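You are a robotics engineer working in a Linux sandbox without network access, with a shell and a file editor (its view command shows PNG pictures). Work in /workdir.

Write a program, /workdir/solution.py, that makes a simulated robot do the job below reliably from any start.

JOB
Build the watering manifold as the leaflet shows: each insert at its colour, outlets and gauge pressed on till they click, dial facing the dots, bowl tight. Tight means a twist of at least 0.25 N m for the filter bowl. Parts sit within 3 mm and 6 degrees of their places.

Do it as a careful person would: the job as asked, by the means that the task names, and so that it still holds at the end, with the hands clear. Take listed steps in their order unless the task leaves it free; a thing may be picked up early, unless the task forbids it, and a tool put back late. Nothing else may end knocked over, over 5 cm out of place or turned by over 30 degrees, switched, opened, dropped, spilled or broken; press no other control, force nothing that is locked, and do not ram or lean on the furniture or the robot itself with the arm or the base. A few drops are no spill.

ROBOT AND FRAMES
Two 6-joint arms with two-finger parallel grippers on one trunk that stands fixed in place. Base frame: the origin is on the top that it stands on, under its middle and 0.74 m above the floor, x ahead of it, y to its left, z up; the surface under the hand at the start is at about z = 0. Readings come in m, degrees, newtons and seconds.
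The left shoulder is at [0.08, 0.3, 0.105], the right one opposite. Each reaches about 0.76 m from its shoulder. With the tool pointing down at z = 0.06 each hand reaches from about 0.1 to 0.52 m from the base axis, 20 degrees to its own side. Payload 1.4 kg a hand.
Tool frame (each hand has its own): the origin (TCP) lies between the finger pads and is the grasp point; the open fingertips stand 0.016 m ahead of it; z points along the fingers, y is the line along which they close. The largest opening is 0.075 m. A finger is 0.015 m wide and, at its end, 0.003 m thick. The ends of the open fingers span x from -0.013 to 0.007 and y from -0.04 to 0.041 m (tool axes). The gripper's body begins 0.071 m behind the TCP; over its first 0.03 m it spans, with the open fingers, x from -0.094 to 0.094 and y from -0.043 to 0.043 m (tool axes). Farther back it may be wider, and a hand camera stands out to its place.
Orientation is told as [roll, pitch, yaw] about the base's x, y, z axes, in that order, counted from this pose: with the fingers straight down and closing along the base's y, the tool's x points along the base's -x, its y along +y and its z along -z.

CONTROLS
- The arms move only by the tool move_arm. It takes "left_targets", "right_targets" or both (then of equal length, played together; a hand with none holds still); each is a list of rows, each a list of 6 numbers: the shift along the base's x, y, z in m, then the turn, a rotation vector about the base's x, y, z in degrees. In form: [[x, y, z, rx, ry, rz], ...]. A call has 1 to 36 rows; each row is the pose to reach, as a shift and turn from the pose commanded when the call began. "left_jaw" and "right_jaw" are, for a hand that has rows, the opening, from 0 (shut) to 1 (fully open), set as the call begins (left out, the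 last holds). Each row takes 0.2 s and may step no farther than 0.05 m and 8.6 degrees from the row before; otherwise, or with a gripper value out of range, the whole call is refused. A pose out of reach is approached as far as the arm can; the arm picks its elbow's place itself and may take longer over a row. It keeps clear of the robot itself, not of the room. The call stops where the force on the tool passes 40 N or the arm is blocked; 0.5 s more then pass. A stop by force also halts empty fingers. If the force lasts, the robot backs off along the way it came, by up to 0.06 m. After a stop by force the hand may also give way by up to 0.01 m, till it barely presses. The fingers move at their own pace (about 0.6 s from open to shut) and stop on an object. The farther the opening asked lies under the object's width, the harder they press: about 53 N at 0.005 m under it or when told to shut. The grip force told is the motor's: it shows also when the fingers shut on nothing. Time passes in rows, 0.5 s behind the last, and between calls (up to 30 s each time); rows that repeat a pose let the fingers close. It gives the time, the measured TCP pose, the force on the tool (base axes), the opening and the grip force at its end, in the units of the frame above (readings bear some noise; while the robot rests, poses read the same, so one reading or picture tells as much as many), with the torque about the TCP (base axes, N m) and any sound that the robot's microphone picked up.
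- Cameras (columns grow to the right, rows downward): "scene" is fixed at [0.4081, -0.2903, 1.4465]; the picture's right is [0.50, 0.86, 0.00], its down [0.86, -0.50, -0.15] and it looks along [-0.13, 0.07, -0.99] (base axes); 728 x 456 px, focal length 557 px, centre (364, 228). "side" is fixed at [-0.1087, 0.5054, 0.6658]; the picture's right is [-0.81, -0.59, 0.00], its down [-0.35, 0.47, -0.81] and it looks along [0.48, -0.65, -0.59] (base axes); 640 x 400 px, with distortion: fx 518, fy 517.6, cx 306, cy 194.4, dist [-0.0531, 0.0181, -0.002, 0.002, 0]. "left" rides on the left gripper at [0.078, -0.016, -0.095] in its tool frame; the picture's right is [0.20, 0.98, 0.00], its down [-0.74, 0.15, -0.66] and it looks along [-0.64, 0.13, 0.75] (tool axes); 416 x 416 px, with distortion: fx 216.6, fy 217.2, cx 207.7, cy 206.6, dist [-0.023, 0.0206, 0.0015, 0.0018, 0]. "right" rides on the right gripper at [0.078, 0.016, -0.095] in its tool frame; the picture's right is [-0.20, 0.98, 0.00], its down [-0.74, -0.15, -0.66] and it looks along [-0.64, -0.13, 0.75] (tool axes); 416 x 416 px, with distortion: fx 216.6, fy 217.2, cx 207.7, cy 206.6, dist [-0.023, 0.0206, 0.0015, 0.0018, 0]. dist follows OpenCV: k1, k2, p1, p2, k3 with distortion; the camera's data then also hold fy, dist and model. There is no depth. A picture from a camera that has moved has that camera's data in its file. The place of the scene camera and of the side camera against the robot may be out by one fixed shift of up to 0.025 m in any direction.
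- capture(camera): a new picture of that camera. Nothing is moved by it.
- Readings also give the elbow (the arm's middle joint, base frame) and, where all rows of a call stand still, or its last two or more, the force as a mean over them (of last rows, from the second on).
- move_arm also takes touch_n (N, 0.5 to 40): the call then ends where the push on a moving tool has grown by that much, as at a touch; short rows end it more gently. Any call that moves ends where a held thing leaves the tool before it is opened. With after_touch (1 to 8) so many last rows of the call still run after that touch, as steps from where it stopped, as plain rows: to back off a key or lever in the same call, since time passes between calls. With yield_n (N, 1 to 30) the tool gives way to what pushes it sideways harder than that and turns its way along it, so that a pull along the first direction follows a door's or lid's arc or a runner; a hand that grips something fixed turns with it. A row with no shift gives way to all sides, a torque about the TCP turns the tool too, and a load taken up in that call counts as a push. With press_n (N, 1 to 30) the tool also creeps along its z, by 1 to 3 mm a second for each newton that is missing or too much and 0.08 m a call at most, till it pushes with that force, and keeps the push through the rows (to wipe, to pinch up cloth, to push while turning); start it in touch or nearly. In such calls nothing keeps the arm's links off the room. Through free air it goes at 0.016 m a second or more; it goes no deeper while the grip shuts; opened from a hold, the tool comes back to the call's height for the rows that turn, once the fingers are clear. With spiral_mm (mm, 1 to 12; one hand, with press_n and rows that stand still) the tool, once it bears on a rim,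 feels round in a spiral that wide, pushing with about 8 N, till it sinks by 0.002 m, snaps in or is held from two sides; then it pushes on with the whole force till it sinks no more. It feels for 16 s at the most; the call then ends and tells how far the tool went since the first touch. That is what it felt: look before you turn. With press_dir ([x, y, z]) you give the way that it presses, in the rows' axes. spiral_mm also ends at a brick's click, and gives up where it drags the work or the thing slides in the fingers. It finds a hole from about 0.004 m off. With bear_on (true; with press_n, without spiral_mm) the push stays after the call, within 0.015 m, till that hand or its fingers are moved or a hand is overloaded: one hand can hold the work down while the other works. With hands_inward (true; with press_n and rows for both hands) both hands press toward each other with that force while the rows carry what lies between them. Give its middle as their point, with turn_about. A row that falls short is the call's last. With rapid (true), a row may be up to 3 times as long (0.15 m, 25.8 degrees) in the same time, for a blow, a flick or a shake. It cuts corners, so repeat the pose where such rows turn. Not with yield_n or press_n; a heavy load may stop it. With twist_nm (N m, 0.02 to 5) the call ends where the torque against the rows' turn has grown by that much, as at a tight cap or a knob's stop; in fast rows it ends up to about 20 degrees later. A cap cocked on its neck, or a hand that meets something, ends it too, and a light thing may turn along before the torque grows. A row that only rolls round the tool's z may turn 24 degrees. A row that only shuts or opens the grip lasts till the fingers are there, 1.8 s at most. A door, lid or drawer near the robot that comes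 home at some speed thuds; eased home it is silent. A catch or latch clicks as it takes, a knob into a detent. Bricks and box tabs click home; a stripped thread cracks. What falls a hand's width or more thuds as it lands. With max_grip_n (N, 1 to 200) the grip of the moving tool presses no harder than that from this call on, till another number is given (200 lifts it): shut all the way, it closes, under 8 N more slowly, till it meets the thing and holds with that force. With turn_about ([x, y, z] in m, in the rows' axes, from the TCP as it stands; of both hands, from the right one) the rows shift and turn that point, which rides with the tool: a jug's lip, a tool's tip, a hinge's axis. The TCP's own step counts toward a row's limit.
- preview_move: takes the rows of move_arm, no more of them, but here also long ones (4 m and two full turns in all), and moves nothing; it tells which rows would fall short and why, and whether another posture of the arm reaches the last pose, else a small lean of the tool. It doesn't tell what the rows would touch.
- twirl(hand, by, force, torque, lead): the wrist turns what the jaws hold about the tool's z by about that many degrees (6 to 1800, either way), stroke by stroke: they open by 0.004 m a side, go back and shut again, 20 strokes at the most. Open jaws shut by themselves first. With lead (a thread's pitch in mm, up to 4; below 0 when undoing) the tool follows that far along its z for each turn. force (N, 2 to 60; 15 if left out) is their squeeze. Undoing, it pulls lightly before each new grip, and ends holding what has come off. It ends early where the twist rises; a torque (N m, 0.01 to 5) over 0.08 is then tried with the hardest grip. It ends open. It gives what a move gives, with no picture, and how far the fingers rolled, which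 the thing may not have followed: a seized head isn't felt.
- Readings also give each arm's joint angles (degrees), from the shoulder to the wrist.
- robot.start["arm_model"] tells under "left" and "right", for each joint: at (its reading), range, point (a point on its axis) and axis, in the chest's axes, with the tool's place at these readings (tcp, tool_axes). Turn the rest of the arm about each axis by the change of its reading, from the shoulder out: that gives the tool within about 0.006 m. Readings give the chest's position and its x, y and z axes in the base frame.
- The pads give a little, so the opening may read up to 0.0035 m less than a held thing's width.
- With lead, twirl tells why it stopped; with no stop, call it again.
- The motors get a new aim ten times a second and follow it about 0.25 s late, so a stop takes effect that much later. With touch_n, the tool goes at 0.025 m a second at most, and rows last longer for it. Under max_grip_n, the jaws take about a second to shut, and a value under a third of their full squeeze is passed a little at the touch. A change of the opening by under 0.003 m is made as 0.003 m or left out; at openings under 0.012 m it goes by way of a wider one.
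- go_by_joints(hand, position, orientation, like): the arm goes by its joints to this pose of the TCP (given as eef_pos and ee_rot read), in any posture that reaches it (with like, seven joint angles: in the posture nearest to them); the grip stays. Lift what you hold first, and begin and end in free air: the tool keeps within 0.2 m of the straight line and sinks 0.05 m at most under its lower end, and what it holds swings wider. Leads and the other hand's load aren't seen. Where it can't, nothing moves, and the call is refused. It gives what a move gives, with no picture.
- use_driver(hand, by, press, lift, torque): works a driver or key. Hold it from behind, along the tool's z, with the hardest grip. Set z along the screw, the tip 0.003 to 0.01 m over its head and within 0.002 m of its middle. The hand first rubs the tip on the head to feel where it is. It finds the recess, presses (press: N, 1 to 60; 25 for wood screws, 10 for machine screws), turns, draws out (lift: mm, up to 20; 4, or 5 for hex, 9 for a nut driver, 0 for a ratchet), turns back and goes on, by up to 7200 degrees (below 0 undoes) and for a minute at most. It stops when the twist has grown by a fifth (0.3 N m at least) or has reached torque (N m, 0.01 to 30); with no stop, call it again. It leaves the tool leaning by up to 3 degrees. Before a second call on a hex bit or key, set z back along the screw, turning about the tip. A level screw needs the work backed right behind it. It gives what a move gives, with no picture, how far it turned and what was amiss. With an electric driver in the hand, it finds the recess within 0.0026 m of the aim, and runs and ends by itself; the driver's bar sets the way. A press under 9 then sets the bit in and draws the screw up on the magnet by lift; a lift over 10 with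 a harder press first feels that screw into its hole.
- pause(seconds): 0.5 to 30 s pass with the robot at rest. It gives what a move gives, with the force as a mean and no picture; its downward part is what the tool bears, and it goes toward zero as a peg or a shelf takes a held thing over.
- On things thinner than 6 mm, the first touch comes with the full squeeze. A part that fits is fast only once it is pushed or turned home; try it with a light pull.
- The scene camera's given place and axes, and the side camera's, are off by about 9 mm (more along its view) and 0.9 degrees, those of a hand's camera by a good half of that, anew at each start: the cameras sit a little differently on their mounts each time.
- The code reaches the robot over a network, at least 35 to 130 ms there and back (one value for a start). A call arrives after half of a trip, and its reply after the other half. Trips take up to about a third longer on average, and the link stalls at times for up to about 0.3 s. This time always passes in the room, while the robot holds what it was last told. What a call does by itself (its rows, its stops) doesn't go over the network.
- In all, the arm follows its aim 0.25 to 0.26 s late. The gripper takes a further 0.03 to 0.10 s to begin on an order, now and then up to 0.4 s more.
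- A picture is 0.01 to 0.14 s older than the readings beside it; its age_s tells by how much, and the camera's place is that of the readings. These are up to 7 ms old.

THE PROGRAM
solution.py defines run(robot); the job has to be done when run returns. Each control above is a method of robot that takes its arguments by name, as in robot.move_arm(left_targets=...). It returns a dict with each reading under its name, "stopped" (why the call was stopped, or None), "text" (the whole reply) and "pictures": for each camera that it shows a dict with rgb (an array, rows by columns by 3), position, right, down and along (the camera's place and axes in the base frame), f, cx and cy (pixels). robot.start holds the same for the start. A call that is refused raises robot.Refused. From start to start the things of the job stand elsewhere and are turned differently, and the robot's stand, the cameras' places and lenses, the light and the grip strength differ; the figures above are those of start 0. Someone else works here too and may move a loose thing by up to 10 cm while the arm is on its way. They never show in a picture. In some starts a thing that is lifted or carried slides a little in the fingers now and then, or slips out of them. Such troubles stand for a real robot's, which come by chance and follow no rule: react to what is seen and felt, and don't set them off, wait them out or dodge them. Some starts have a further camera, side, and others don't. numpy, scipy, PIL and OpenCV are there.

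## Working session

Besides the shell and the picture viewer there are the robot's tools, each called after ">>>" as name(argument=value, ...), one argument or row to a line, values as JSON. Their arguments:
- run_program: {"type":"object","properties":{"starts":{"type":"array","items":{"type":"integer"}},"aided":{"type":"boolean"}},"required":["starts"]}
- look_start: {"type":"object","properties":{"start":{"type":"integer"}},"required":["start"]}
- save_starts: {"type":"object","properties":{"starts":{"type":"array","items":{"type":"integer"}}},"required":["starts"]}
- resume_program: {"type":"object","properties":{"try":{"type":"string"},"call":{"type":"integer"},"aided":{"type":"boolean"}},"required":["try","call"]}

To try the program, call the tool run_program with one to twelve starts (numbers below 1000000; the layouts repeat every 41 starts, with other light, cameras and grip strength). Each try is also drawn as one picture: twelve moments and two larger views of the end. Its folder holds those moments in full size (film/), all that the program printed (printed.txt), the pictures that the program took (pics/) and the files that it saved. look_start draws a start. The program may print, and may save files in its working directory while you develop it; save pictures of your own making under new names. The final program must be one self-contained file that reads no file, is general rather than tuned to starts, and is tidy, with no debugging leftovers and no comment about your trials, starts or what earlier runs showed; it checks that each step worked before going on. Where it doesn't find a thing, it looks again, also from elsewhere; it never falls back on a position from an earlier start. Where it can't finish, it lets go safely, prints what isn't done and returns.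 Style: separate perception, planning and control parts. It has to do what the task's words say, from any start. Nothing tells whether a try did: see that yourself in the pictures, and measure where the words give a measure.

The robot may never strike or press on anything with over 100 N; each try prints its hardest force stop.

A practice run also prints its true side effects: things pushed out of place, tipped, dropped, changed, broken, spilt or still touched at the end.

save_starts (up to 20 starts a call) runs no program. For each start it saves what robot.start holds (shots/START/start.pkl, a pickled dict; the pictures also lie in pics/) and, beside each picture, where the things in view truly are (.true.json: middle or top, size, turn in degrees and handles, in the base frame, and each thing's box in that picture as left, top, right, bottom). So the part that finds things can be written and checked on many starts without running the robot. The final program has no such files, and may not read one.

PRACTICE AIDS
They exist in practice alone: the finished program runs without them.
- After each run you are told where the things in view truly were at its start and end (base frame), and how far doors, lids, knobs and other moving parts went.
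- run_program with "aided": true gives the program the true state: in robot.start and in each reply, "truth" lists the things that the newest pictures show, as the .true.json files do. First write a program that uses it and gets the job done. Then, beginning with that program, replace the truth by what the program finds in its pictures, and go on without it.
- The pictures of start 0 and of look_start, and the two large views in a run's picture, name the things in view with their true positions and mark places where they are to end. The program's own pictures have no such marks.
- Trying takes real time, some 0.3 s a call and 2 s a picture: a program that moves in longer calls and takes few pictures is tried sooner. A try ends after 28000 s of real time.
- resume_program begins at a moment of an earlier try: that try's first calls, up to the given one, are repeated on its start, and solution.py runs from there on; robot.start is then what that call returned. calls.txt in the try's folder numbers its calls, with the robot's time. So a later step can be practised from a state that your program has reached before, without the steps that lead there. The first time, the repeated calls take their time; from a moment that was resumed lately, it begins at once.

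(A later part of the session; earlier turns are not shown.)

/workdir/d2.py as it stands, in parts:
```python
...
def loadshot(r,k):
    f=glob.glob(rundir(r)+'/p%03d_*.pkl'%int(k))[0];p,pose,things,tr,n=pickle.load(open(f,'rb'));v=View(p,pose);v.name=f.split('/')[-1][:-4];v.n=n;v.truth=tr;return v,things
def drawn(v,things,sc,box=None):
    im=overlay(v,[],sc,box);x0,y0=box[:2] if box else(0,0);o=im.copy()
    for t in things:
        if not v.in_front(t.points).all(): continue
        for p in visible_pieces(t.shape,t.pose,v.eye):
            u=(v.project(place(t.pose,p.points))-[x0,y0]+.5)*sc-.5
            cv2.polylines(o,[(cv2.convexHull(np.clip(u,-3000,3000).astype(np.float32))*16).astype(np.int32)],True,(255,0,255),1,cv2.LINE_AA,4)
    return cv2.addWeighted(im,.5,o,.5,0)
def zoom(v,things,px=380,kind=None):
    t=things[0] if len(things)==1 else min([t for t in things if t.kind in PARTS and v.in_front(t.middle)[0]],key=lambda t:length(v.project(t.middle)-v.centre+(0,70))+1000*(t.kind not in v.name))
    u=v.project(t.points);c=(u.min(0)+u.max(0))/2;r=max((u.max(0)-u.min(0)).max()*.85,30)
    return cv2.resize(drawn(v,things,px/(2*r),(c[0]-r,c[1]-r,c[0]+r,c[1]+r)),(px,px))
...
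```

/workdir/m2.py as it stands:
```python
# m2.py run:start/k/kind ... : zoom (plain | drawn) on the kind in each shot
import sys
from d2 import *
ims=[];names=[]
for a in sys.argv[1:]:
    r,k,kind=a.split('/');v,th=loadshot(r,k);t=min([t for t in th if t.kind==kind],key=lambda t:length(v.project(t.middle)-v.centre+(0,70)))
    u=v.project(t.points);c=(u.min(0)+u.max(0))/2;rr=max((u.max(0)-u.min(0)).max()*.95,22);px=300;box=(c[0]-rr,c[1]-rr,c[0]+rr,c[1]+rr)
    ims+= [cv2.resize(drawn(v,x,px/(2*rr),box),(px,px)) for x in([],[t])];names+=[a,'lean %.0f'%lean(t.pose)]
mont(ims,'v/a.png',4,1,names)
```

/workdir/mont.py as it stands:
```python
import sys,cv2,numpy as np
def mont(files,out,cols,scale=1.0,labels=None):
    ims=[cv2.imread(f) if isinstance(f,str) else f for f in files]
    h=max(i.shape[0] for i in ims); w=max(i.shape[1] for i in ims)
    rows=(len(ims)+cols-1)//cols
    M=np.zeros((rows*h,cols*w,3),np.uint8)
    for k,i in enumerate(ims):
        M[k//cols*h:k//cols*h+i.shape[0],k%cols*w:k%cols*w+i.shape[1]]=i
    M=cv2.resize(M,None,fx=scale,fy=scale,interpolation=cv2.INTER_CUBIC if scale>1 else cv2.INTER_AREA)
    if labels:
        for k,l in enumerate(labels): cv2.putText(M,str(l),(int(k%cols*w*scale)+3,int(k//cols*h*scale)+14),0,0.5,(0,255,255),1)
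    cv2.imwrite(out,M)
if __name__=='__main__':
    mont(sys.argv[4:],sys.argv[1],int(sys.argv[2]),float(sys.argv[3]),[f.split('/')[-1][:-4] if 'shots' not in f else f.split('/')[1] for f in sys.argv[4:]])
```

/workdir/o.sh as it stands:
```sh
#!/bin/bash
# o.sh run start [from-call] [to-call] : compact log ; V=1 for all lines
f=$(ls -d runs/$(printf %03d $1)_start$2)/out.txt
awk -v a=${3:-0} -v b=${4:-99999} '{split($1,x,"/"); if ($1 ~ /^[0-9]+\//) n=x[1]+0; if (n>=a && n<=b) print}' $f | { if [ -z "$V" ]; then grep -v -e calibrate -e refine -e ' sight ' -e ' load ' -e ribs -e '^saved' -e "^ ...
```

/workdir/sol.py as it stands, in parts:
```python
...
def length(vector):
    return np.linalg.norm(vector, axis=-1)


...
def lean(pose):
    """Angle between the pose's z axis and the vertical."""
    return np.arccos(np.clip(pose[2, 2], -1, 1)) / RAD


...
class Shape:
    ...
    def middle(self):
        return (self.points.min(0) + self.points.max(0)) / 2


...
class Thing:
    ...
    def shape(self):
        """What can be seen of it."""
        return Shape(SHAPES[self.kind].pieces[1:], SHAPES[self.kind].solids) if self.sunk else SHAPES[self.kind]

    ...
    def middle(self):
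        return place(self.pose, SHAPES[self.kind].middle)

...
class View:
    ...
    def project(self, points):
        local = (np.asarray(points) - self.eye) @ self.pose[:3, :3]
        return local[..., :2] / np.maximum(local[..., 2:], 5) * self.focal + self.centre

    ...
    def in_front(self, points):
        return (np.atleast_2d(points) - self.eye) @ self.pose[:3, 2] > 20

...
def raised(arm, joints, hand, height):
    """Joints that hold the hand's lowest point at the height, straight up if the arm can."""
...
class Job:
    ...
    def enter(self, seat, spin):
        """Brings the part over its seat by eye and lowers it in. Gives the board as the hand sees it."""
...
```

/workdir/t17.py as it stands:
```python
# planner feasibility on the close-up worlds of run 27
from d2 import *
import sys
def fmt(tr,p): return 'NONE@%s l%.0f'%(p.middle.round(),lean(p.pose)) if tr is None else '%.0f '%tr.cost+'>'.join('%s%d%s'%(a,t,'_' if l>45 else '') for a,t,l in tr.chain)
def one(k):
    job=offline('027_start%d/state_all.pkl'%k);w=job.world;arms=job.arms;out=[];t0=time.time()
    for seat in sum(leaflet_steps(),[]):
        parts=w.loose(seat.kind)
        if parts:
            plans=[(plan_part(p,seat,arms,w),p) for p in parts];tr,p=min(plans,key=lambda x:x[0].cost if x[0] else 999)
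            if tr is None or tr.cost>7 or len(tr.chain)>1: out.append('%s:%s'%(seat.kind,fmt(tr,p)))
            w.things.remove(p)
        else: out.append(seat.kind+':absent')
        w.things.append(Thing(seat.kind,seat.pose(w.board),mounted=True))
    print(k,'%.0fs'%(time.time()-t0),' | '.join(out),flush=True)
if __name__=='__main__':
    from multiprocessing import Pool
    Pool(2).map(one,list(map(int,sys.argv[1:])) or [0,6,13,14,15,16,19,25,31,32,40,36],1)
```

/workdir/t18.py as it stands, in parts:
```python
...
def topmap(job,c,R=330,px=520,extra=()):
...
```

```bash
cd /workdir
for d in runs/028_*; do echo "## $d"; grep -a -e SETBACK -e END -e Error -e "Not done" -e built $d/out.txt | cut -c1-110 | awk '{k=$0; sub(/^[0-9]+\/[0-9]+s /,"",k); if(k==p){c++} else {if(c)print "     x" c+1; c=0; print}; p=k} END{if(c)print "     x" c+1}' | head -24; done
```

```text
## runs/028_start0
889/1222s SETBACK it isn't seen anywhere
     x3
1058/1566s SETBACK it isn't where it was seen
     x2
1151/1754s SETBACK it isn't seen anywhere
     x8
Not done: gauge
END 1699 2834.2 320.470403974
## runs/028_start1
78/110s SETBACK it doesn't go in
     x2
604/728s SETBACK the hand can't get at it
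     x2
625/759s SETBACK the fingers didn't get hold of it
     x6
712/864s SETBACK it isn't where it was seen
1007/1268s SETBACK the left arm doesn't reach that far
1015/1285s SETBACK it isn't where it was seen
The manifold is built.
END 1048 1327.9 110.71965584
## runs/028_start13
51/106s SETBACK the fingers didn't get hold of it
126/220s SETBACK it isn't seen in its place
675/1021s SETBACK the right arm fell short
809/1191s SETBACK it doesn't go in
     x3
The manifold is built.
END 1121 1599.4 222.660482409
## runs/028_start14
188/261s SETBACK it doesn't go in
390/518s SETBACK the left arm doesn't reach that far
614/836s SETBACK the hand can't get at it
     x8
Not done: outlet at the green dot, seal ring, filter screen, filter bowl, gauge
END 648 968.2 215.405434238
## runs/028_start16
845/1191s SETBACK it isn't where it was seen
     x6
The manifold is built.
END 1046 1518.9 175.561988744
## runs/028_start19
771/1061s SETBACK there is no place for it
     x11
Not done: gauge
END 784 1135.9 174.970149306
## runs/028_start2
200/281s SETBACK it isn't seen in its place
The manifold is built.
END 1001 1388.7 147.331349578
## runs/028_start23
675/950s SETBACK it doesn't go in
The manifold is built.
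END 929 1302.7 153.634710285
## runs/028_start25
325/440s SETBACK it isn't where it was seen
     x3
924/1261s SETBACK there is no place for it
     x9
Not done: gauge
END 935 1320.9 207.994939634
## runs/028_start31
840/1117s SETBACK it doesn't go in
The manifold is built.
END 871 1154.0 101.044963438
## runs/028_start36
646/876s SETBACK the fingers didn't get hold of it
     x8
Not done: seal ring, filter screen, filter bowl, gauge
END 761 1014.9 146.88840877
## runs/028_start8
636/868s SETBACK it doesn't go in
     x4
905/1208s SETBACK it isn't where it was seen
The manifold is built.
END 1015 1361.3 119.826539411
```

```bash
cd /workdir && echo "### 19"; ./o.sh 28 19 735 775 | head -30; echo "### 25"; ./o.sh 28 25 885 926 | head -24; echo "### 36"; ./o.sh 28 36 610 665 | head -24; echo "### 0";  ./o.sh 28 0 1040 1075 | head
```

```text
### 19
736/1019s turn 194 0.42 48.6 14.1 [-3.8 -3.6 -0.6]
738/1021s turn 193 0.48 48.3 20.8 [-2.7 -3.6 -0.7]
739/1022s turn 191 0.5 48.3 20.9 [-3.5 -3.8 0.4]
740/1023s turn 190 0.42 48 20.8 [-0.9 -2.4 0.1]
741/1024s turn 188 0.41 48 20.3 [-3.9 -3.6 -0.3]
742/1025s turn 187 0.35 48 19.3 [-0.3 -4.1 -0.3]
743/1026s turn 185 0.42 47.7 22.6 [-1.2 -3 0.6]
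745/1028s turn 184 0.47 47.7 34 [-0.7 -3.8 -0.7]
746/1028s turn 182 0.84 47.7 33.9 [-2.6 -4.7 0.8]
751/1033s verify filter bowl [0.1 0.3 -0.7 0.2 -0.3 1.8] 143 0.872 ((screen [342 -155 77.] 0 58) (ring [343 -155 45.] 0 -134) (bowl [342 -155 87.] 0 -75))
751/1033s ===== gauge
754/1040s dial -0.974 0.0025109607
754/1040s dial -0.974 0.0025103649
754/1040s fetch [527.1 -270.7 9.6] 90 13.4 ((r 70 90) (r -58 0) (r -24 0)) [-43.3 0 25.4] 57
759/1049s pregrasp [1 3.6 -0.1 -0.8 0.3 0.] 63 0.5
768/1058s gripped 42.9 [0.9 1 0.7 0.2 -0.5 -2.1] [2.4 0.4 2.6]
gauge: there is no place for it
771/1061s SETBACK there is no place for it
gauge: there is no place for it
772/1066s SETBACK there is no place for it
gauge: there is no place for it
773/1071s SETBACK there is no place for it
gauge: there is no place for it
774/1076s SETBACK there is no place for it
gauge: there is no place for it
775/1081s SETBACK there is no place for it
gauge: there is no place for it
### 25
892/1201s set down [0.2 0 9.2 0.4 0.1 -0.2] [0.3 -0.8 2.3]
894/1203s fetch [330.4 -218.4 80.1] 0 7.36 ((r 0 0)) [1 0 57.5] 51
898/1217s pregrasp [4.1 -1.3 0.1 0.1 0 2.1] 11 0.0786
gauge: it isn't where it was seen
898/1217s SETBACK it isn't where it was seen
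904/1225s dial 0.471 0.006580815
904/1225s verify gauge [0.5 -0.1 -3.3 -0.8 0.3 166.6] 10 0.0662 ()
907/1230s dial -0.618 0.013345928
907/1230s verify gauge [-0.4 8.7 6.5 5.5 -17.9 155.1] 16 0.174 ()
913/1242s dial 0.937 0.05563312
913/1242s fetch [189.2 -183.6 10.3] 89.8 10.9 ((r 110 90) (r -58 0)) [-43.3 0 -5.4] 57
918/1255s pregrasp [0.4 -1.9 0.6 0 -0.2 -0.1] 98 0.541
921/1259s gripped 43 [-0.3 -0.3 0.2 -0.2 0.1 -0.1] [-0.2 -1 1.9]
gauge: there is no place for it
924/1261s SETBACK there is no place for it
gauge: there is no place for it
925/1266s SETBACK there is no place for it
gauge: there is no place for it
926/1271s SETBACK there is no place for it
gauge: there is no place for it
### 36
612/839s gripped 8 [-1.1 -0.7 1.9 -0.1 0.1 -0.2] [0.4 0 2.8]
615/842s deliver 2.55 ((r 0 0))
627/852s lowered [1.1 -1.4 15.8] [1 0.3 0.9]
632/856s verify seal ring [0.2 -1 11.1 10.8 1.9 -0.9] 141 0.815 ((ring [341 -155 55.] 17 -118))
635/860s verify seal ring [0.4 -0.2 9.9 15.1 7.8 2.] 160 0.829 ((ring [341 -155 55.] 17 -118))
638/864s verify seal ring [0 0.1 9.1 13.8 5.5 0.1] 184 0.934 ((ring [341 -155 55.] 17 -118))
638/864s fetch [343.7 -154 54.] 14.9 7.05 ((r 0 0)) [0 23.7 19.] 15.5
642/872s pregrasp [0.5 -1.8 1.8 2.2 -1.6 0.3] 157 0.84
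645/875s gripped 0 [0.3 -0.4 1.7 0 -0.1 -0.1] [-0.5 0.1 0.9]
seal ring: the fingers didn't get hold of it
646/876s SETBACK the fingers didn't get hold of it
650/882s fetch [344.7 -155.6 56.1] 17.1 5.43 ((r 0 0)) [0 -23.7 19.] 21.5
655/892s pregrasp [-1.3 2.1 -1.1 -1.4 1.6 -0.3] 161 0.936
661/898s gripped 0 [-0.4 1.3 2.8 0.2 0.4 0.2] [-0.1 -0.2 2.2]
seal ring: the fingers didn't get hold of it
662/898s SETBACK the fingers didn't get hold of it
### 0
1044/1531s SETBACK it isn't seen anywhere
gauge: it isn't where it was seen
1058/1566s SETBACK it isn't where it was seen
gauge: it isn't where it was seen
1071/1592s SETBACK it isn't where it was seen
```

```bash
cd /workdir && ls runs/028_start0/*.jpg | xargs -n1 basename | sed -n '1,2p;100,150p' | tr '\n' ' '; echo; ls runs/028_start36/*.jpg | xargs -n1 basename | tail -28 | tr '\n' ' '; echo; ls runs/028_start19/*.jpg | xargs -n1 basename | tail -8 | tr '\n' ' '
```

```text
p001_survey.jpg p002_survey.jpg p100_load.jpg p101_load.jpg p102_load.jpg p103_load.jpg p104_verify.jpg p105_inspect_bowl.jpg p106_pregrasp.jpg p107_load.jpg p108_load.jpg p109_pregrasp.jpg p110_load.jpg p111_load.jpg p112_load.jpg p113_load.jpg p114_load.jpg p115_verify.jpg p116_survey.jpg p117_survey.jpg p118_search_gauge.jpg p119_search_gauge.jpg p120_search_gauge.jpg p121_search_gauge.jpg p122_search_gauge.jpg p123_search_gauge.jpg p124_search_gauge.jpg p125_search_gauge.jpg p126_search_gauge.jpg p127_search_gauge.jpg p128_search_gauge.jpg p129_search_gauge.jpg p130_search_gauge.jpg p131_search_gauge.jpg p132_search_gauge.jpg p133_search_gauge.jpg p134_search_gauge.jpg p135_search_gauge.jpg p136_search_gauge.jpg p137_search_gauge.jpg p138_search_gauge.jpg p139_survey.jpg p140_survey.jpg p141_search_gauge.jpg p142_search_gauge.jpg p143_search_gauge.jpg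 p144_search_gauge.jpg p145_search_gauge.jpg p146_search_gauge.jpg p147_search_gauge.jpg p148_search_gauge.jpg p149_search_gauge.jpg p150_search_gauge.jpg 
p091_load.jpg p092_load.jpg p093_load.jpg p094_verify.jpg p095_inspect_ring.jpg p096_pregrasp.jpg p097_load.jpg p098_load.jpg p099_load.jpg p100_load.jpg p101_verify.jpg p102_verify.jpg p103_verify.jpg p104_pregrasp.jpg p105_inspect_ring.jpg p106_pregrasp.jpg p107_inspect_ring.jpg p108_pregrasp.jpg p109_inspect_ring.jpg p110_pregrasp.jpg p111_inspect_ring.jpg p112_pregrasp.jpg p113_inspect_ring.jpg p114_pregrasp.jpg p115_inspect_ring.jpg p116_pregrasp.jpg p117_inspect_ring.jpg p118_pregrasp.jpg 
p108_load.jpg p109_load.jpg p110_load.jpg p111_load.jpg p112_verify.jpg p113_inspect_gauge.jpg p114_pregrasp.jpg p115_load.jpg 
```

```bash
cd /workdir && cat > m3.py <<'EOF'
# m3.py run:start/k[f] ... : mixed shots
import sys
from d2 import *
ims=[];names=[];n=len(sys.argv)-1;cols=min(n,4);px=390 if n>2 else 640
for a in sys.argv[1:]:
    r,k=a.split('/');v,th=loadshot(r,k.rstrip('f'));im=drawn(v,th,px/v.size[1]) if k[-1]=='f' else zoom(v,th,px)
    ims.append(im[:,(im.shape[1]-px)//2:][:,:px] if n>2 else im);names.append(a+' '+v.name[5:])
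mont(ims,'v/a.png',cols,1,names)
EOF
ls runs/028_start25/*.jpg | xargs -n1 basename | tail -14 | tr '\n' ' '; ls runs/028_start0/*.jpg | xargs -n1 basename | grep -e inspect_g -e pregr | tail -5; ./o.sh 28 25 860 894; V=1 ./o.sh 28 0 1046 1075 | grep -v "refine [^g]" | head -20; python3 m3.py 28:0/116f 28:36/100f 28:36/103 28:36/104f 28:19/114 28:19/115f
```

```text
p131_load.jpg p132_pregrasp.jpg p133_verify.jpg p134_verify.jpg p135_pregrasp.jpg p136_load.jpg p137_load.jpg p138_pregrasp.jpg p139_verify.jpg p140_verify.jpg p141_survey.jpg p142_inspect_gauge.jpg p143_pregrasp.jpg p144_load.jpg p109_pregrasp.jpg
p187_inspect_gauge.jpg
p188_inspect_gauge.jpg
p191_inspect_gauge.jpg
p192_inspect_gauge.jpg
861/1154s pregrasp [-0.1 -0.6 0.4 0 0.1 1.8] 45 0.292
gauge: it isn't where it was seen
861/1154s SETBACK it isn't where it was seen
867/1160s dial 0.799 0.0045370436
867/1160s verify gauge [1.7 -2.6 3.2 2.8 -5.8 -163.7] 76 0.585 ((gauge [342 -220 80.] 0 111))
870/1165s dial 0.613 0.0092157805
870/1165s verify gauge [-0.1 -0.7 2.5 1.3 -2.9 -166.5] 63 0.504 ((gauge [342 -220 80.] 0 111))
870/1165s fetch [331 -217.8 79.6] 2.15 16.1 ((r -42 0) (r 0 0)) [31.1 0 45.9] 57
874/1176s pregrasp [-4.1 -1 1.4 -0.1 -0.2 6.2] 77 0.546
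880/1181s gripped 42.7 [-0.5 0.3 -0.4 -0.1 0 -0.] [1 0.1 0.5]
883/1184s deliver 12.5 ((r -45 0) (r 0 0))
892/1201s set down [0.2 0 9.2 0.4 0.1 -0.2] [0.3 -0.8 2.3]
894/1203s fetch [330.4 -218.4 80.1] 0 7.36 ((r 0 0)) [1 0 57.5] 51
gauge: it isn't where it was seen
1058/1566s SETBACK it isn't where it was seen
gauge: it isn't where it was seen
1071/1592s SETBACK it isn't where it was seen
```

View /workdir/v/a.png

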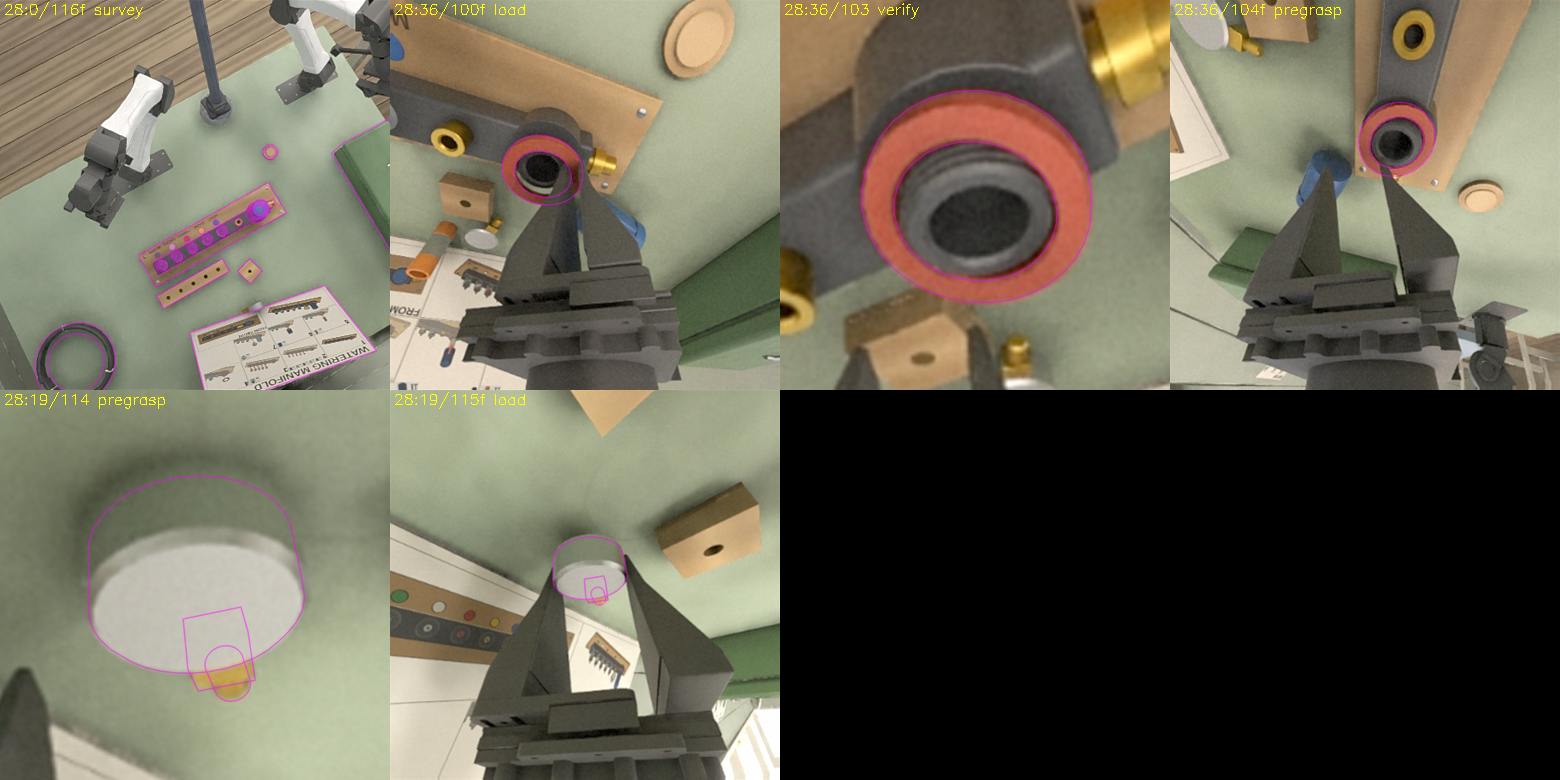

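```bash
cd /workdir && echo "### 1"; ./o.sh 28 1 55 100 | grep -v "^[a-z]"; echo ...; ./o.sh 28 1 580 730 | grep -v "^[a-z]" | cut -c1-150; echo ...;  ./o.sh 28 1 940 1048 | grep -v "^[a-z]" | cut -c1-150
```

```text
### 1
69/101s lowered [-0.8 -1.7 10.6] [0.8 -0.6 6.5]
72/105s push 16 [-1.1 -2.7 8.8] 0.397 [0.6 -0.3 18.1]
73/106s push 22 [-1.1 -3.4 7.7] 0.593 [-0.5 0.1 22.3]
74/107s push 28 [-0.7 -5.7 3.6] 1.38 [1.3 -0.3 26.4]
75/108s push 34 [-0.7 -5.7 2.4] 1.38 [0.1 -1.5 34.7]
78/110s fastened [-0.7 -1.4 10.4]
78/110s SETBACK it doesn't go in
79/112s deliver 2.43 ((r -12 0))
91/121s lowered [0.6 2.6 8.1] [-1.1 -0.7 6.]
94/125s push 16 [0.9 0.1 -1.5] 1.39 [-1.1 -0.2 14.3]
95/126s push 22 [0.5 -0.2 -4.3] 1.66 [-0.6 -0.9 23.9]
98/128s fastened [0.4 1.4 -1.4]
...
580/703s gripped 7.9 [0.4 -0.4 1 -0.1 -0.1 0.1] [-0.4 -0.2 3.8]
583/706s deliver 2.79 ((r -1 0))
593/715s lowered [0.8 -1.1 16.3] [0.6 0.7 0.8]
598/719s verify seal ring [-0.1 -1 9.9 10.2 3.2 -0.3] 169 0.918 ((ring [342 -155 53.] 15 -110))
601/723s verify seal ring [1.1 -1.1 8.9 12.9 7.1 -3.8] 175 0.907 ((ring [342 -155 53.] 15 -110))
604/728s verify seal ring [-0.4 0 7.6 13 5.5 0.9] 168 0.87 ((ring [342 -155 53.] 15 -110))
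604/728s SETBACK the hand can't get at it
608/734s dial 0.771 0.06045217
608/734s dial 0.771 0.06045217
608/734s SETBACK the hand can't get at it
612/740s dial 0.785 0.056683417
612/740s dial 0.786 0.05573686
612/740s dial 0.786 0.05573686
612/740s dial 0.785 0.056683417
612/740s dial 0.786 0.05573686
612/740s dial 0.786 0.05573686
612/740s fetch [327.4 -152.8 53.8] 14.1 7.22 ((r 0 0)) [0 23.7 19.] 15.5
617/752s pregrasp [0.8 -2.7 0.6 2.1 -0.1 0.7] 165 0.859
624/758s gripped 0 [-0.7 0.5 3.2 0.1 -0.2 -0.] [-3.1 0 4.5]
625/759s SETBACK the fingers didn't get hold of it
629/764s dial 0.775 0.048798997
629/764s dial 0.777 0.04865011
629/764s dial 0.777 0.04865011
629/764s dial 0.775 0.048798997
629/764s dial 0.777 0.04865011
629/764s dial 0.777 0.04865011
629/764s fetch [328.5 -154.9 55.] 15.1 5.95 ((r 0 0)) [0 -23.7 19.] 21.5
633/774s pregrasp [-1.7 2.6 -0.9 -1.7 -1 -0.] 155 0.847
640/780s gripped 0 [0 -0.4 3.3 0.1 -0.3 -0.] [-3.2 -1.9 7.]
641/781s SETBACK the fingers didn't get hold of it
645/786s dial 0.799 0.04633543
645/786s dial 0.799 0.04633543
645/786s dial 0.799 0.04633543
645/786s dial 0.799 0.04633543
645/786s fetch [327.4 -152.8 54.4] 15 6.44 ((r 0 0)) [0 -23.7 19.] 21.5
650/793s pregrasp [0 -0.3 0.1 0.8 0 0.4] 155 0.876
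656/798s gripped 0 [0.5 -0.3 2.7 0.2 -0.2 0.] [-2.2 -2.8 6.5]
657/799s SETBACK the fingers didn't get hold of it
661/804s fetch [327.6 -152.9 54.8] 15.2 6.18 ((r 0 0)) [0 -23.7 19.] 21.5
665/810s pregrasp [0 -0.3 -0.5 0.3 1 1.4] 154 0.87
672/816s gripped 0 [-0.4 0.3 3.1 0.1 -0.1 0.1] [-3.2 -2.3 6.1]
673/817s SETBACK the fingers didn't get hold of it
674/818s ===== seal ring
677/822s fetch [327.4 -153 54.6] 14.3 6.3 ((r 0 0)) [0 -23.7 19.] 21.5
681/827s pregrasp [-0.1 -0.1 -0.1 0.8 0.3 -0.6] 155 0.871
687/833s gripped 0 [1 0.2 3 0.3 0 0.2] [-2 -1.6 7.8]
688/834s SETBACK the fingers didn't get hold of it
692/839s fetch [327.3 -152.6 54.5] 14.3 6.31 ((r 0 0)) [0 -23.7 19.] 21.5
696/844s pregrasp [0.1 -0.5 0 0.1 0 0.9] 157 0.872
704/851s gripped 0 [1 0.7 3 0.2 -0.4 0.1] [0.2 -0.3 1.3]
705/852s SETBACK the fingers didn't get hold of it
712/864s SETBACK it isn't where it was seen
718/872s verify seal ring [-0.6 -0.2 0.4 0.6 -0.2 -1.8] 122 0.652 ((ring [343 -155 45.] 0 -111))
718/872s ===== filter screen
721/877s fetch [425.4 59.7 35.] 0.152 2.64 ((r -24 0)) [21.8 0 61.2] 37
726/885s pregrasp [1.6 -0.3 2.5 -0.3 -0.1 0.1] 145 0.901
...
966/1219s dial 0.963 0.06671804
966/1219s dial 0.963 0.06663808
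966/1219s fetch [476.1 -104.6 10.2] 90 10.4 ((l 54 0)) [-35.4 0 39.] 57
971/1229s pregrasp [-0.2 0.9 0.2 -0.1 0.4 0.1] 99 0.607
978/1236s gripped 42.7 [0 0.3 0.5 -0.1 -0.2 -0.2] [4 -2.3 -1.1]
981/1239s deliver 9 ((l 54 0))
999/1259s lowered [2.6 0.8 14.] [0.8 -3.9 1.4]
1002/1263s push 16 [-0.6 -5.4 -5.7] 2.67 [-0.2 0.9 15.5]
 # 1003 move_arm {'stopped': 'stopped in row 3 (left hand): the arm was blocked; the commanded pose is now the measured one'}
1006/1266s fastened [-0.3 0.8 4.5]
1007/1268s SETBACK the left arm doesn't reach that far
1015/1285s SETBACK it isn't where it was seen
1022/1294s dial 0.719 0.060780067
1022/1294s verify gauge [1.3 0.8 2.3 0.9 -0.2 -0.4] 123 0.778 ((gauge [342 -220 80.] 0 -89))
1022/1294s fetch [328.4 -219.6 79.4] 0.901 2.63 ((r 0 0)) [-1 0 55.] 33
1027/1303s pregrasp [-0.1 -1 0 0 0.2 2.2] 50 0.556
1034/1310s gripped 19.3 [0.6 -0.3 0.4 -0.2 0.1 -1.4] [-0.7 -0.6 0.7]
1037/1314s push 16 [3.5 -1.8 -0.7] 0.623 [-1.4 -0.3 16.3]
 # 1038 move_arm {'heard': 'snap'}
1038/1315s push 22 [3.9 -2.8 -3.2] 0.84 [-0.9 0.5 21.9]
1046/1324s dial 0.733 0.05915356
1046/1324s verify gauge [0.5 -0.6 1.5 -1 -1.2 -0.8] 93 0.732 ((gauge [342 -220 79.] 0 -91))
The manifold is built.
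END 1048 1327.9 110.71965584
```

```bash
cd /workdir && f() { ./o.sh 28 $1 $2 $3 | grep -v -e "^[a-z]" -e " dial " -e " turn " | cut -c1-150; }; echo "### 13"; f 13 36 60; echo ..; f 13 100 135; echo ..; f 13 655 690; echo ..; f 13 770 900; echo "### 16"; f 16 815 935
```

```text
### 13
38/79s cross [401.2 -379.3 8.4] 90 False 0.862 0.803 1.13
38/79s cross [397.8 -382 13.7] 40 False 0.473 0.482 7.8
38/79s cross [401.2 -379.2 8.4] 90 False 0.879 0.803 1.13
38/79s fetch [401.2 -379.2 8.4] 90 10.3 ((r 54 0)) [-18.4 0 26.6] 24
42/97s pregrasp [-0.8 -0.6 -0.1 0.2 0 -0.4] 50 0.909
50/105s gripped 0 [1.3 -0.1 9.2 -0.1 -0.3 -0.1] [-1.4 1.7 7.1]
51/106s SETBACK the fingers didn't get hold of it
59/126s cross [370 -509.6 8.4] 90 False 1 0.917 0.657
59/126s cross [364.4 -508.5 14.4] 19 False 0.661 0.259 9.5
59/126s cross [365.2 -508.6 13.7] 40 False 0.565 0.545 8.14
59/126s cross [368.3 -510.1 14.] 180 False 0.411 0.286 2.6
59/126s cross [370 -509.6 8.4] 90 False 1 0.917 0.67
59/126s fetch [370 -509.6 8.4] 90 11.4 ((r 5 90) (r 46 0)) [-1 14 10.] 41
..
109/198s lowered [0.7 2.3 6.9] [-2.1 -0.8 2.9]
112/202s push 16 [0.3 0.1 3.2] 0.401 [1 0 18.1]
113/203s push 17.3 [0.3 -0.2 2.8] 0.558 [-0.3 1 17.7]
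116/205s fastened [1.1 1.8 7.1]
123/215s verify blue insert [0 0 0 0 0 -0.] 0 0 ()
126/220s verify blue insert [0 0 -3.2 0 0 1.5] 2 0.0426 ()
126/220s SETBACK it isn't seen in its place
130/223s verify blue insert [-0.3 0.1 2.6 -0.1 -0.2 -2.5] 2 0.0444 ()
133/228s verify blue insert [0 0 0 0 0 -0.] 0 0 ()
..
655/982s lowered [-0.7 0.4 8.] [0 -0.7 2.9]
 # 658 move_arm {'heard': 'snap'}
658/986s push 16 [3.2 0.5 -6.3] 1.35 [0.8 1 16.8]
666/996s verify outlet at the white dot [0 0.1 -1.7 0.2 -0.6 1.5] 105 0.89 ((insert [342 -325 58.] 2 -96) (outlet [342 -325 69.] 0 -115))
666/996s ===== outlet at the green dot
669/1004s fetch [156.9 -385.9 14.7] 90 7.79 ((r 90 90) (r 40 0)) [-27 0 10.] 43
673/1019s pregrasp [-0.4 -0.5 -0.5 0.9 -1 -0.2] 110 0.859
 # 675 move_arm {'right hand out of reach, approached as far as the arm can': "row 2 (row 2: the arm would meet the robot's body; short by 0.004 m and
675/1021s SETBACK the right arm fell short
681/1033s fetch [156.5 -386.5 14.1] 88.4 7.83 ((r 90 90) (r 40 0)) [-27 0 10.] 43
685/1043s pregrasp [-0.6 -0.4 0.4 0.3 -0.3 -0.7] 109 0.852
689/1048s gripped 28.4 [0.3 0 1.4 0.1 0.1 -0.1] [-0.4 0.1 0.2]
..
770/1148s lowered [1 -1.1 15.] [-0.1 1.2 1.6]
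775/1152s verify seal ring [0.6 -1.2 0.8 1.3 0.4 -1.8] 131 0.749 ((ring [341 -56 45.] 0 -135))
775/1152s ===== filter screen
778/1157s fetch [524.7 -305 35.] 0.156 2.29 ((r -12 0)) [10.6 0 64.8] 37
783/1166s pregrasp [1.1 1.3 0.7 0.1 0.2 0.3] 122 0.83
788/1172s gripped 23.2 [-0.5 -0.1 0.1 -0.1 -0.1 -0.] [2.2 0.4 0.5]
791/1174s deliver 2.23 ((r -11 0))
806/1189s lowered [-0.2 0.3 17.4] [0.7 1.4 0.7]
809/1191s fastened [0.2 -0.1 18.2]
809/1191s SETBACK it doesn't go in
810/1192s deliver 2.22 ((r -12 0))
822/1202s lowered [-0.2 0.3 17.4] [-0.9 0 1.6]
825/1204s fastened [-0.1 0 17.8]
825/1204s SETBACK it doesn't go in
826/1206s deliver 2.22 ((r -12 0))
837/1215s lowered [-1.9 1.5 18.7] [1.9 0.9 5.]
840/1217s fastened [-2.1 1.8 18.7]
840/1217s SETBACK it doesn't go in
841/1219s deliver 5.75 ((r -12 0) (r -12 0))
848/1227s set down [0.4 -0.1 1.2 0.2 -0.1 -0.1] [0.1 -0.7 -0.9]
850/1229s fetch [170 20 35.] 0 2.23 ((r -12 0)) [10.6 0 64.8] 37
854/1233s pregrasp [0.6 0.5 0.2 0.2 0.1 0.5] 123 0.872
857/1237s gripped 23.2 [-0.3 -0.1 0.7 0.3 -0.1 0.] [-0.6 0.5 2.3]
861/1241s deliver 2.24 ((r -12 0))
880/1259s lowered [0.4 0 -0.1] [2.8 1.6 3.8]
883/1261s fastened [1.3 -2.5 -0.6]
887/1264s verify filter screen [-0.5 0 0.5 0.4 0.2 2.7] 104 0.912 ((screen [342 -55 77.] 0 59) (ring [341 -56 45.] 0 -135))
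887/1264s ===== filter bowl
891/1273s fetch [500.3 23.7 25.6] 89.9 7.91 ((r 54 0) (r -12 0)) [-43.1 0 40.6] 62
896/1280s pregrasp [2.9 -3.1 1.4 -0.3 -0.1 -1.] 144 0.837
### 16
817/1148s set down [0.1 -0.7 1.8 -0.3 -0.1 -0.4] [-1.7 1 1.7]
819/1150s fetch [170 -500 9.8] 90 8.58 ((r -58 0) (r -24 0)) [39.2 0 36.3] 57
823/1160s pregrasp [-0.2 0.1 0.5 0.3 0.1 1.6] 97 0.703
828/1165s gripped 42.4 [-0.1 0.3 -0.4 0.3 0 -0.1] [0.1 1 -0.3]
831/1168s deliver 7.98 ((r -60 0) (r -24 0))
839/1182s set down [5.4 1 9.1 0.4 -1.8 0.] [-1.4 -0.8 0.4]
841/1184s fetch [341.3 -215.3 80.1] 8.54e-07 3.42 ((r -24 0)) [17.3 0 51.1] 33
845/1191s pregrasp [0.2 -1.8 0 0 0.1 -0.8] 33 0.287
845/1191s SETBACK it isn't where it was seen
851/1199s verify gauge [-0.8 -3.4 3.4 -1.8 -6.9 -167.9] 59 0.461 ((gauge [342 -220 80.] 0 108))
854/1203s verify gauge [-0.1 -1.1 2.1 1.8 -3.9 -168.5] 78 0.614 ((gauge [342 -220 80.] 0 108))
854/1203s fetch [341.7 -214.4 79.2] 2.88 16.4 ((r -34 0) (r 0 0)) [26.2 0 49.8] 51
860/1216s pregrasp [-2.3 -0.7 1.9 -0.1 0 4.1] 80 0.62
864/1221s gripped 42.8 [0 -0.5 0.2 -0.1 -0.1 -0.2] [-0.5 -0.6 2.4]
868/1225s deliver 12 ((r -31 0) (r 0 0))
876/1241s set down [-2.4 0.9 12 0.7 -0.4 -0.4] [-0.6 -0.6 3.]
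878/1243s fetch [341.1 -215.1 80.1] 1.48e-06 7.45 ((r 0 0)) [1 0 57.5] 51
883/1258s pregrasp [0.8 -1.1 0.1 0 0 -2.7] 21 0.148
883/1258s SETBACK it isn't where it was seen
889/1266s verify gauge [-2.9 2.2 9.7 6.2 -0.1 105.6] 12 0.141 ()
892/1270s verify gauge [0.3 0.3 2.4 -1.3 -0.3 177.4] 10 0.0787 ()
899/1285s fetch [418.6 -226.1 9.8] 90 13.8 ((r 70 90) (r -58 0) (r -24 0)) [-41.3 0 27.9] 57
903/1294s pregrasp [7.1 -0.5 4.8 0.7 -1.8 -4.8] 34 0.301
903/1294s SETBACK it isn't where it was seen
908/1303s fetch [418.1 -223.2 9.9] 90 14 ((r 70 90) (r -58 0) (r -24 0)) [-41.3 0 27.9] 57
913/1312s pregrasp [7.4 -2.4 4.2 -0.1 -1 -2.4] 23 0.207
913/1312s SETBACK it isn't where it was seen
914/1313s ===== gauge
918/1320s fetch [418.2 -222.6 9.9] 90 14.2 ((r 70 90) (r -58 0) (r -24 0)) [-41.3 0 27.9] 57
922/1328s pregrasp [6.1 -1.1 1.2 0.1 0.1 1.2] 19 0.17
922/1328s SETBACK it isn't where it was seen
927/1337s fetch [418.3 -223.7 9.9] 90 13.3 ((r 90 90) (r -58 0) (r -24 0)) [-46 0 10.] 57
931/1345s pregrasp [6.9 0 3.1 0.4 0.2 -0.4] 82 0.667
```

```bash
cd /workdir && f() { ./o.sh 28 $1 $2 $3 | grep -v -e "^[a-z]" -e " dial " -e " turn " | cut -c1-150; }; echo "### 8"; f 8 610 725; echo ..; f 8 870 915; echo "### 25";  f 25 305 365; echo ..; f 25 790 861; echo "### 2"; f 2 175 215; echo "### 23"; f 23 655 700;  echo "### 31"; f 31 815 870
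```

```text
### 8
613/845s pregrasp [1.2 -0.3 1.1 0.2 0 -0.3] 130 0.915
618/851s gripped 23.8 [-0.2 0.1 0.5 0 -0.2 0.] [3.5 -0.2 1.]
621/854s deliver 2.22 ((r -12 0))
633/866s lowered [-1 -0.4 16.5] [2.4 0.8 4.4]
636/868s fastened [-0.4 -0.7 17.2]
636/868s SETBACK it doesn't go in
637/869s deliver 2.24 ((r -13 0))
656/886s lowered [0 0 0.3] [1 0.6 6.4]
659/888s fastened [1 -2.3 0.1]
664/893s verify filter screen [0.8 -2.1 -0.7 -2.5 -0.9 -1.9] 110 0.917 ((screen [342 -155 77.] 0 158) (ring [341 -156 45.] 0 179))
664/893s ===== filter bowl
667/898s fetch [405 -58.2 25.4] 90.1 6.16 ((r 54 0) (r -12 0)) [-43.1 0 40.6] 62
672/906s pregrasp [-0.6 -3.6 0.1 0 -0.6 -0.] 139 0.785
680/914s gripped 48.1 [0.7 0.2 -0.6 0.2 -0.1 0.1] [1.8 0.5 0.7]
683/916s deliver 6.05 ((r 52 0) (r -12 0))
693/932s set down [3.5 1.2 1.3 0.8 -0.8 -0.7] [-0.8 -0.7 0.9]
695/934s fetch [150 -520 38.5] 0 2.4 ((r -12 0)) [9.8 0 60.9] 62
699/942s pregrasp [0.8 -2.1 -0.8 -0.7 -0.3 0.3] 157 0.897
705/948s gripped 47.8 [0.6 0.1 0.9 0.1 -0.2 0.1] [-0.3 -0.1 2.9]
708/951s deliver 2.39 ((r -11 0))
..
883/1185s lowered [-1 1.9 15.9] [0.2 1.5 9.7]
886/1189s push 16 [-0.7 0.2 14.1] 0.87 [0.3 0.6 19.7]
889/1191s fastened [1.3 2.2 16.8]
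889/1191s SETBACK it doesn't go in
890/1192s deliver 6.83 ((r -10 0) (r 0 0))
899/1202s set down [0.3 -4.9 2.3 -1.2 -0.4 -0.2] [0.4 1.3 1.8]
901/1204s fetch [322.8 -218.6 80.1] 2.26e-06 2.55 ((r 0 0)) [-1 0 55.] 33
905/1208s pregrasp [-5.2 -4.1 -4.2 -0.1 0.1 -10.] 23 0.264
905/1208s SETBACK it isn't where it was seen
911/1216s verify gauge [0 0 -2.8 0.1 0.1 -18.] 6 0.0508 ()
914/1221s verify gauge [-0.6 0.2 -3.2 -1.1 0.4 -172.] 10 0.08 ()
### 25
305/396s lowered [1.3 0.7 7.4] [-2.1 1.5 5.7]
308/400s push 16 [-3.5 -3.4 -7.3] 2.58 [1.1 0.5 15.7]
 # 309 move_arm {'heard': 'snap'}
309/401s push 21 [-2.7 -4.8 -11.2] 2.72 [-0.1 2.2 19.8]
317/411s verify outlet at the blue dot [0.2 0.3 -1.7 0.3 0.5 3.3] 121 0.976 ((insert [342 -275 58.] 1 -38) (outlet [342 -275 69.] 0 146))
317/411s ===== outlet at the yellow dot
320/425s fetch [360.6 -565.2 14.7] 89.9 9.85 ((r -90 90) (r -58 0)) [25 0 10.] 43
325/440s pregrasp [0 0 0 0 0 0.] 0 0
325/440s SETBACK it isn't where it was seen
330/457s fetch [299 -575.5 14.8] 89.9 6.26 ((r 40 0)) [-20.3 0 33.] 43
334/464s pregrasp [-3.5 -0.1 -0.8 -0.2 -0.2 -0.9] 93 0.93
338/468s gripped 28.3 [-0.9 0.2 0.3 0 0.1 0.] [-0.1 0.7 1.]
342/471s deliver 5.68 ((r 40 0))
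361/491s lowered [-1.1 -0.5 8.5] [1.2 -2.9 5.3]
 # 364 move_arm {'heard': 'snap'}
364/495s push 16 [4 0 -6.5] 1.98 [1.8 0.6 18.]
..
805/1076s verify filter bowl [0.6 0.2 -1.3 0.3 -0.8 -0.6] 141 0.829 ((screen [342 -155 77.] 0 -84) (ring [342 -155 45.] 0 -87) (bowl [342 -155 87.] 0 
805/1076s ===== gauge
809/1084s fetch [502.7 -95.3 10.3] 89.9 13.2 ((r -110 90) (r -58 0) (r -24 0)) [41.3 0 -5.4] 57
814/1093s pregrasp [0.9 -1.7 0.9 -0.4 -0.2 0.6] 98 0.616
821/1100s gripped 43 [0.1 -0.4 0.4 0 -0.3 -1.2] [1.2 0.8 -0.3]
824/1102s deliver 12.7 ((r -111 90) (r -58 0) (r -24 0))
833/1116s set down [0 -0.1 0.6 -0.3 0.1 -0.4] [-0.8 1.1 1.5]
835/1118s fetch [150 -520 9.8] 90 8.49 ((r -58 0) (r -24 0)) [39.2 0 36.3] 57
839/1124s pregrasp [1 1.6 -2.2 0 -0.1 0.4] 101 0.727
844/1129s gripped 43 [0.3 0.2 0.2 0 0.1 -0.] [0.6 2.2 0.]
847/1132s deliver 8.02 ((r -56 0) (r -24 0))
854/1143s set down [0.4 0.8 0.2 0.1 -0.3 0.2] [1 0.8 0.3]
856/1145s fetch [330.6 -218.5 80.1] 0 3.35 ((r -24 0)) [17.3 0 51.1] 33
861/1154s pregrasp [-0.1 -0.6 0.4 0 0.1 1.8] 45 0.292
861/1154s SETBACK it isn't where it was seen
### 2
183/258s lowered [-2 2.8 7.2] [-0.5 -0.9 3.]
186/262s push 16 [-6.1 -0.5 5.1] 1.2 [2.5 0.2 15.9]
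187/263s push 18.8 [-7.7 -1.6 2.5] 1.97 [3.5 0.1 17.6]
190/266s fastened [-2.2 2 7.3]
197/275s verify red insert [0 0 1.9 -0.1 -0.1 1.2] 7 0.149 ()
200/281s verify red insert [0 0 0 0 0 0.] 0 0 ()
200/281s SETBACK it isn't seen in its place
203/283s verify red insert [0 0 0 0 0 0.] 0 0 ()
206/288s verify red insert [-0.1 0 8 -0.6 -0.5 15.2] 6 0.125 ()
209/293s verify red insert [0 0 0 0 0 0.] 0 0 ()
### 23
656/933s gripped 23.2 [-0.3 0.8 -0.9 0 0.2 -0.1] [4.8 0.4 1.2]
659/935s deliver 2.25 ((r -12 0))
671/947s lowered [-1.1 1.4 18.] [0.2 -0.4 1.9]
675/950s fastened [-1.4 1.8 19.]
675/950s SETBACK it doesn't go in
676/951s deliver 2.25 ((r -12 0))
692/966s lowered [-0.1 -0.3 0.2] [0.7 0.7 3.1]
695/967s fastened [-0.1 -1.1 0.8]
699/971s verify filter screen [-0.2 0.2 0.1 0.1 0.5 -2.3] 100 0.855 ((screen [342 -55 77.] 0 120) (ring [342 -55 45.] 0 117))
699/971s ===== filter bowl
### 31
817/1092s gripped 19.2 [-0.5 -0.3 1.6 0 -0.1 0.1] [-0.1 0 2.]
820/1095s deliver 2.89 ((r -26 0))
834/1111s lowered [2.4 -0.6 13.8] [1 0 7.1]
837/1115s push 16 [4 -1.4 12.3] 0.925 [0.5 -1.2 17.6]
840/1117s fastened [2.6 -0.5 14.4]
840/1117s SETBACK it doesn't go in
841/1119s deliver 3.02 ((r -22 0))
858/1135s lowered [-0.7 0.3 2.3] [0.2 -0.5 8.]
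 # 861 move_arm {'heard': 'snap'}
861/1139s push 16 [1.5 -0.9 0.1] 1.31 [-1.2 -1.4 18.5]
869/1149s verify gauge [-0.1 -1.6 1.5 -2.2 0 -0.2] 91 0.689 ((gauge [342 -120 79.] 0 -90))
The manifold is built.
END 871 1154.0 101.044963438
```

```bash
cd /workdir
for s in 16 8; do ls runs/028_start$s/*.jpg | xargs -n1 basename | tail -42 | grep -v load| tr '\n' ' ' | sed 's/.jpg//g'; echo; done; python3 - <<'EOF'
from d2 import *
import glob
# which search shots of start 0 show the gauge well
for f in sorted(glob.glob('runs/028_start0/p*_*gauge.pkl'))[:80]:
    k=int(f.split('/p')[-1][:3]);v,th=loadshot('28:0',k);P=np.array([588,-218,20.]);u=v.project(P)
    if v.in_front(P)[0] and 30<u[0]<386 and 30<u[1]<230 and length(P-v.eye)<330: print(k,v.name[5:11],u.round(),round(length(P-v.eye)),[(t.middle.round().tolist(),round(lean(t.pose)),round(t.share,2)) for t in th if t.kind=='gauge'])
EOF
```

```text
p122_inspect_gauge p123_pregrasp p126_pregrasp p129_pregrasp p130_verify p131_verify p132_pregrasp p135_pregrasp p136_verify p137_verify p138_survey p139_inspect_gauge p140_pregrasp p141_inspect_gauge p142_pregrasp p143_inspect_gauge p144_pregrasp p145_inspect_gauge p146_pregrasp p149_pregrasp p152_pregrasp p153_verify p154_verify p155_pregrasp p158_pregrasp p163_verify 
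p115_pregrasp p121_verify p122_inspect_gauge p123_inspect_gauge p124_pregrasp p139_pregrasp p140_verify p141_verify p142_survey p143_inspect_gauge p144_pregrasp p147_pregrasp p153_verify p154_pregrasp p155_verify 
125 search [282. 182.] 254 []
148 search [281. 178.] 251 []
171 search [283. 182.] 253 []
187 inspec [214. 126.] 204 [([589.0, -221.0, 17.0], 67, 0.0)]
188 inspec [220. 130.] 203 [([589.0, -221.0, 17.0], 67, 0.0)]
198 search [165. 210.] 274 []
203 search [280. 176.] 255 []
```

```bash
cd /workdir && python3 m3.py 28:0/187 28:0/188 28:16/129 28:16/130 28:16/132 28:16/135 28:16/139 28:16/140 28:16/146 28:8/124 28:8/139 28:25/138
```

```text
(no output)
```

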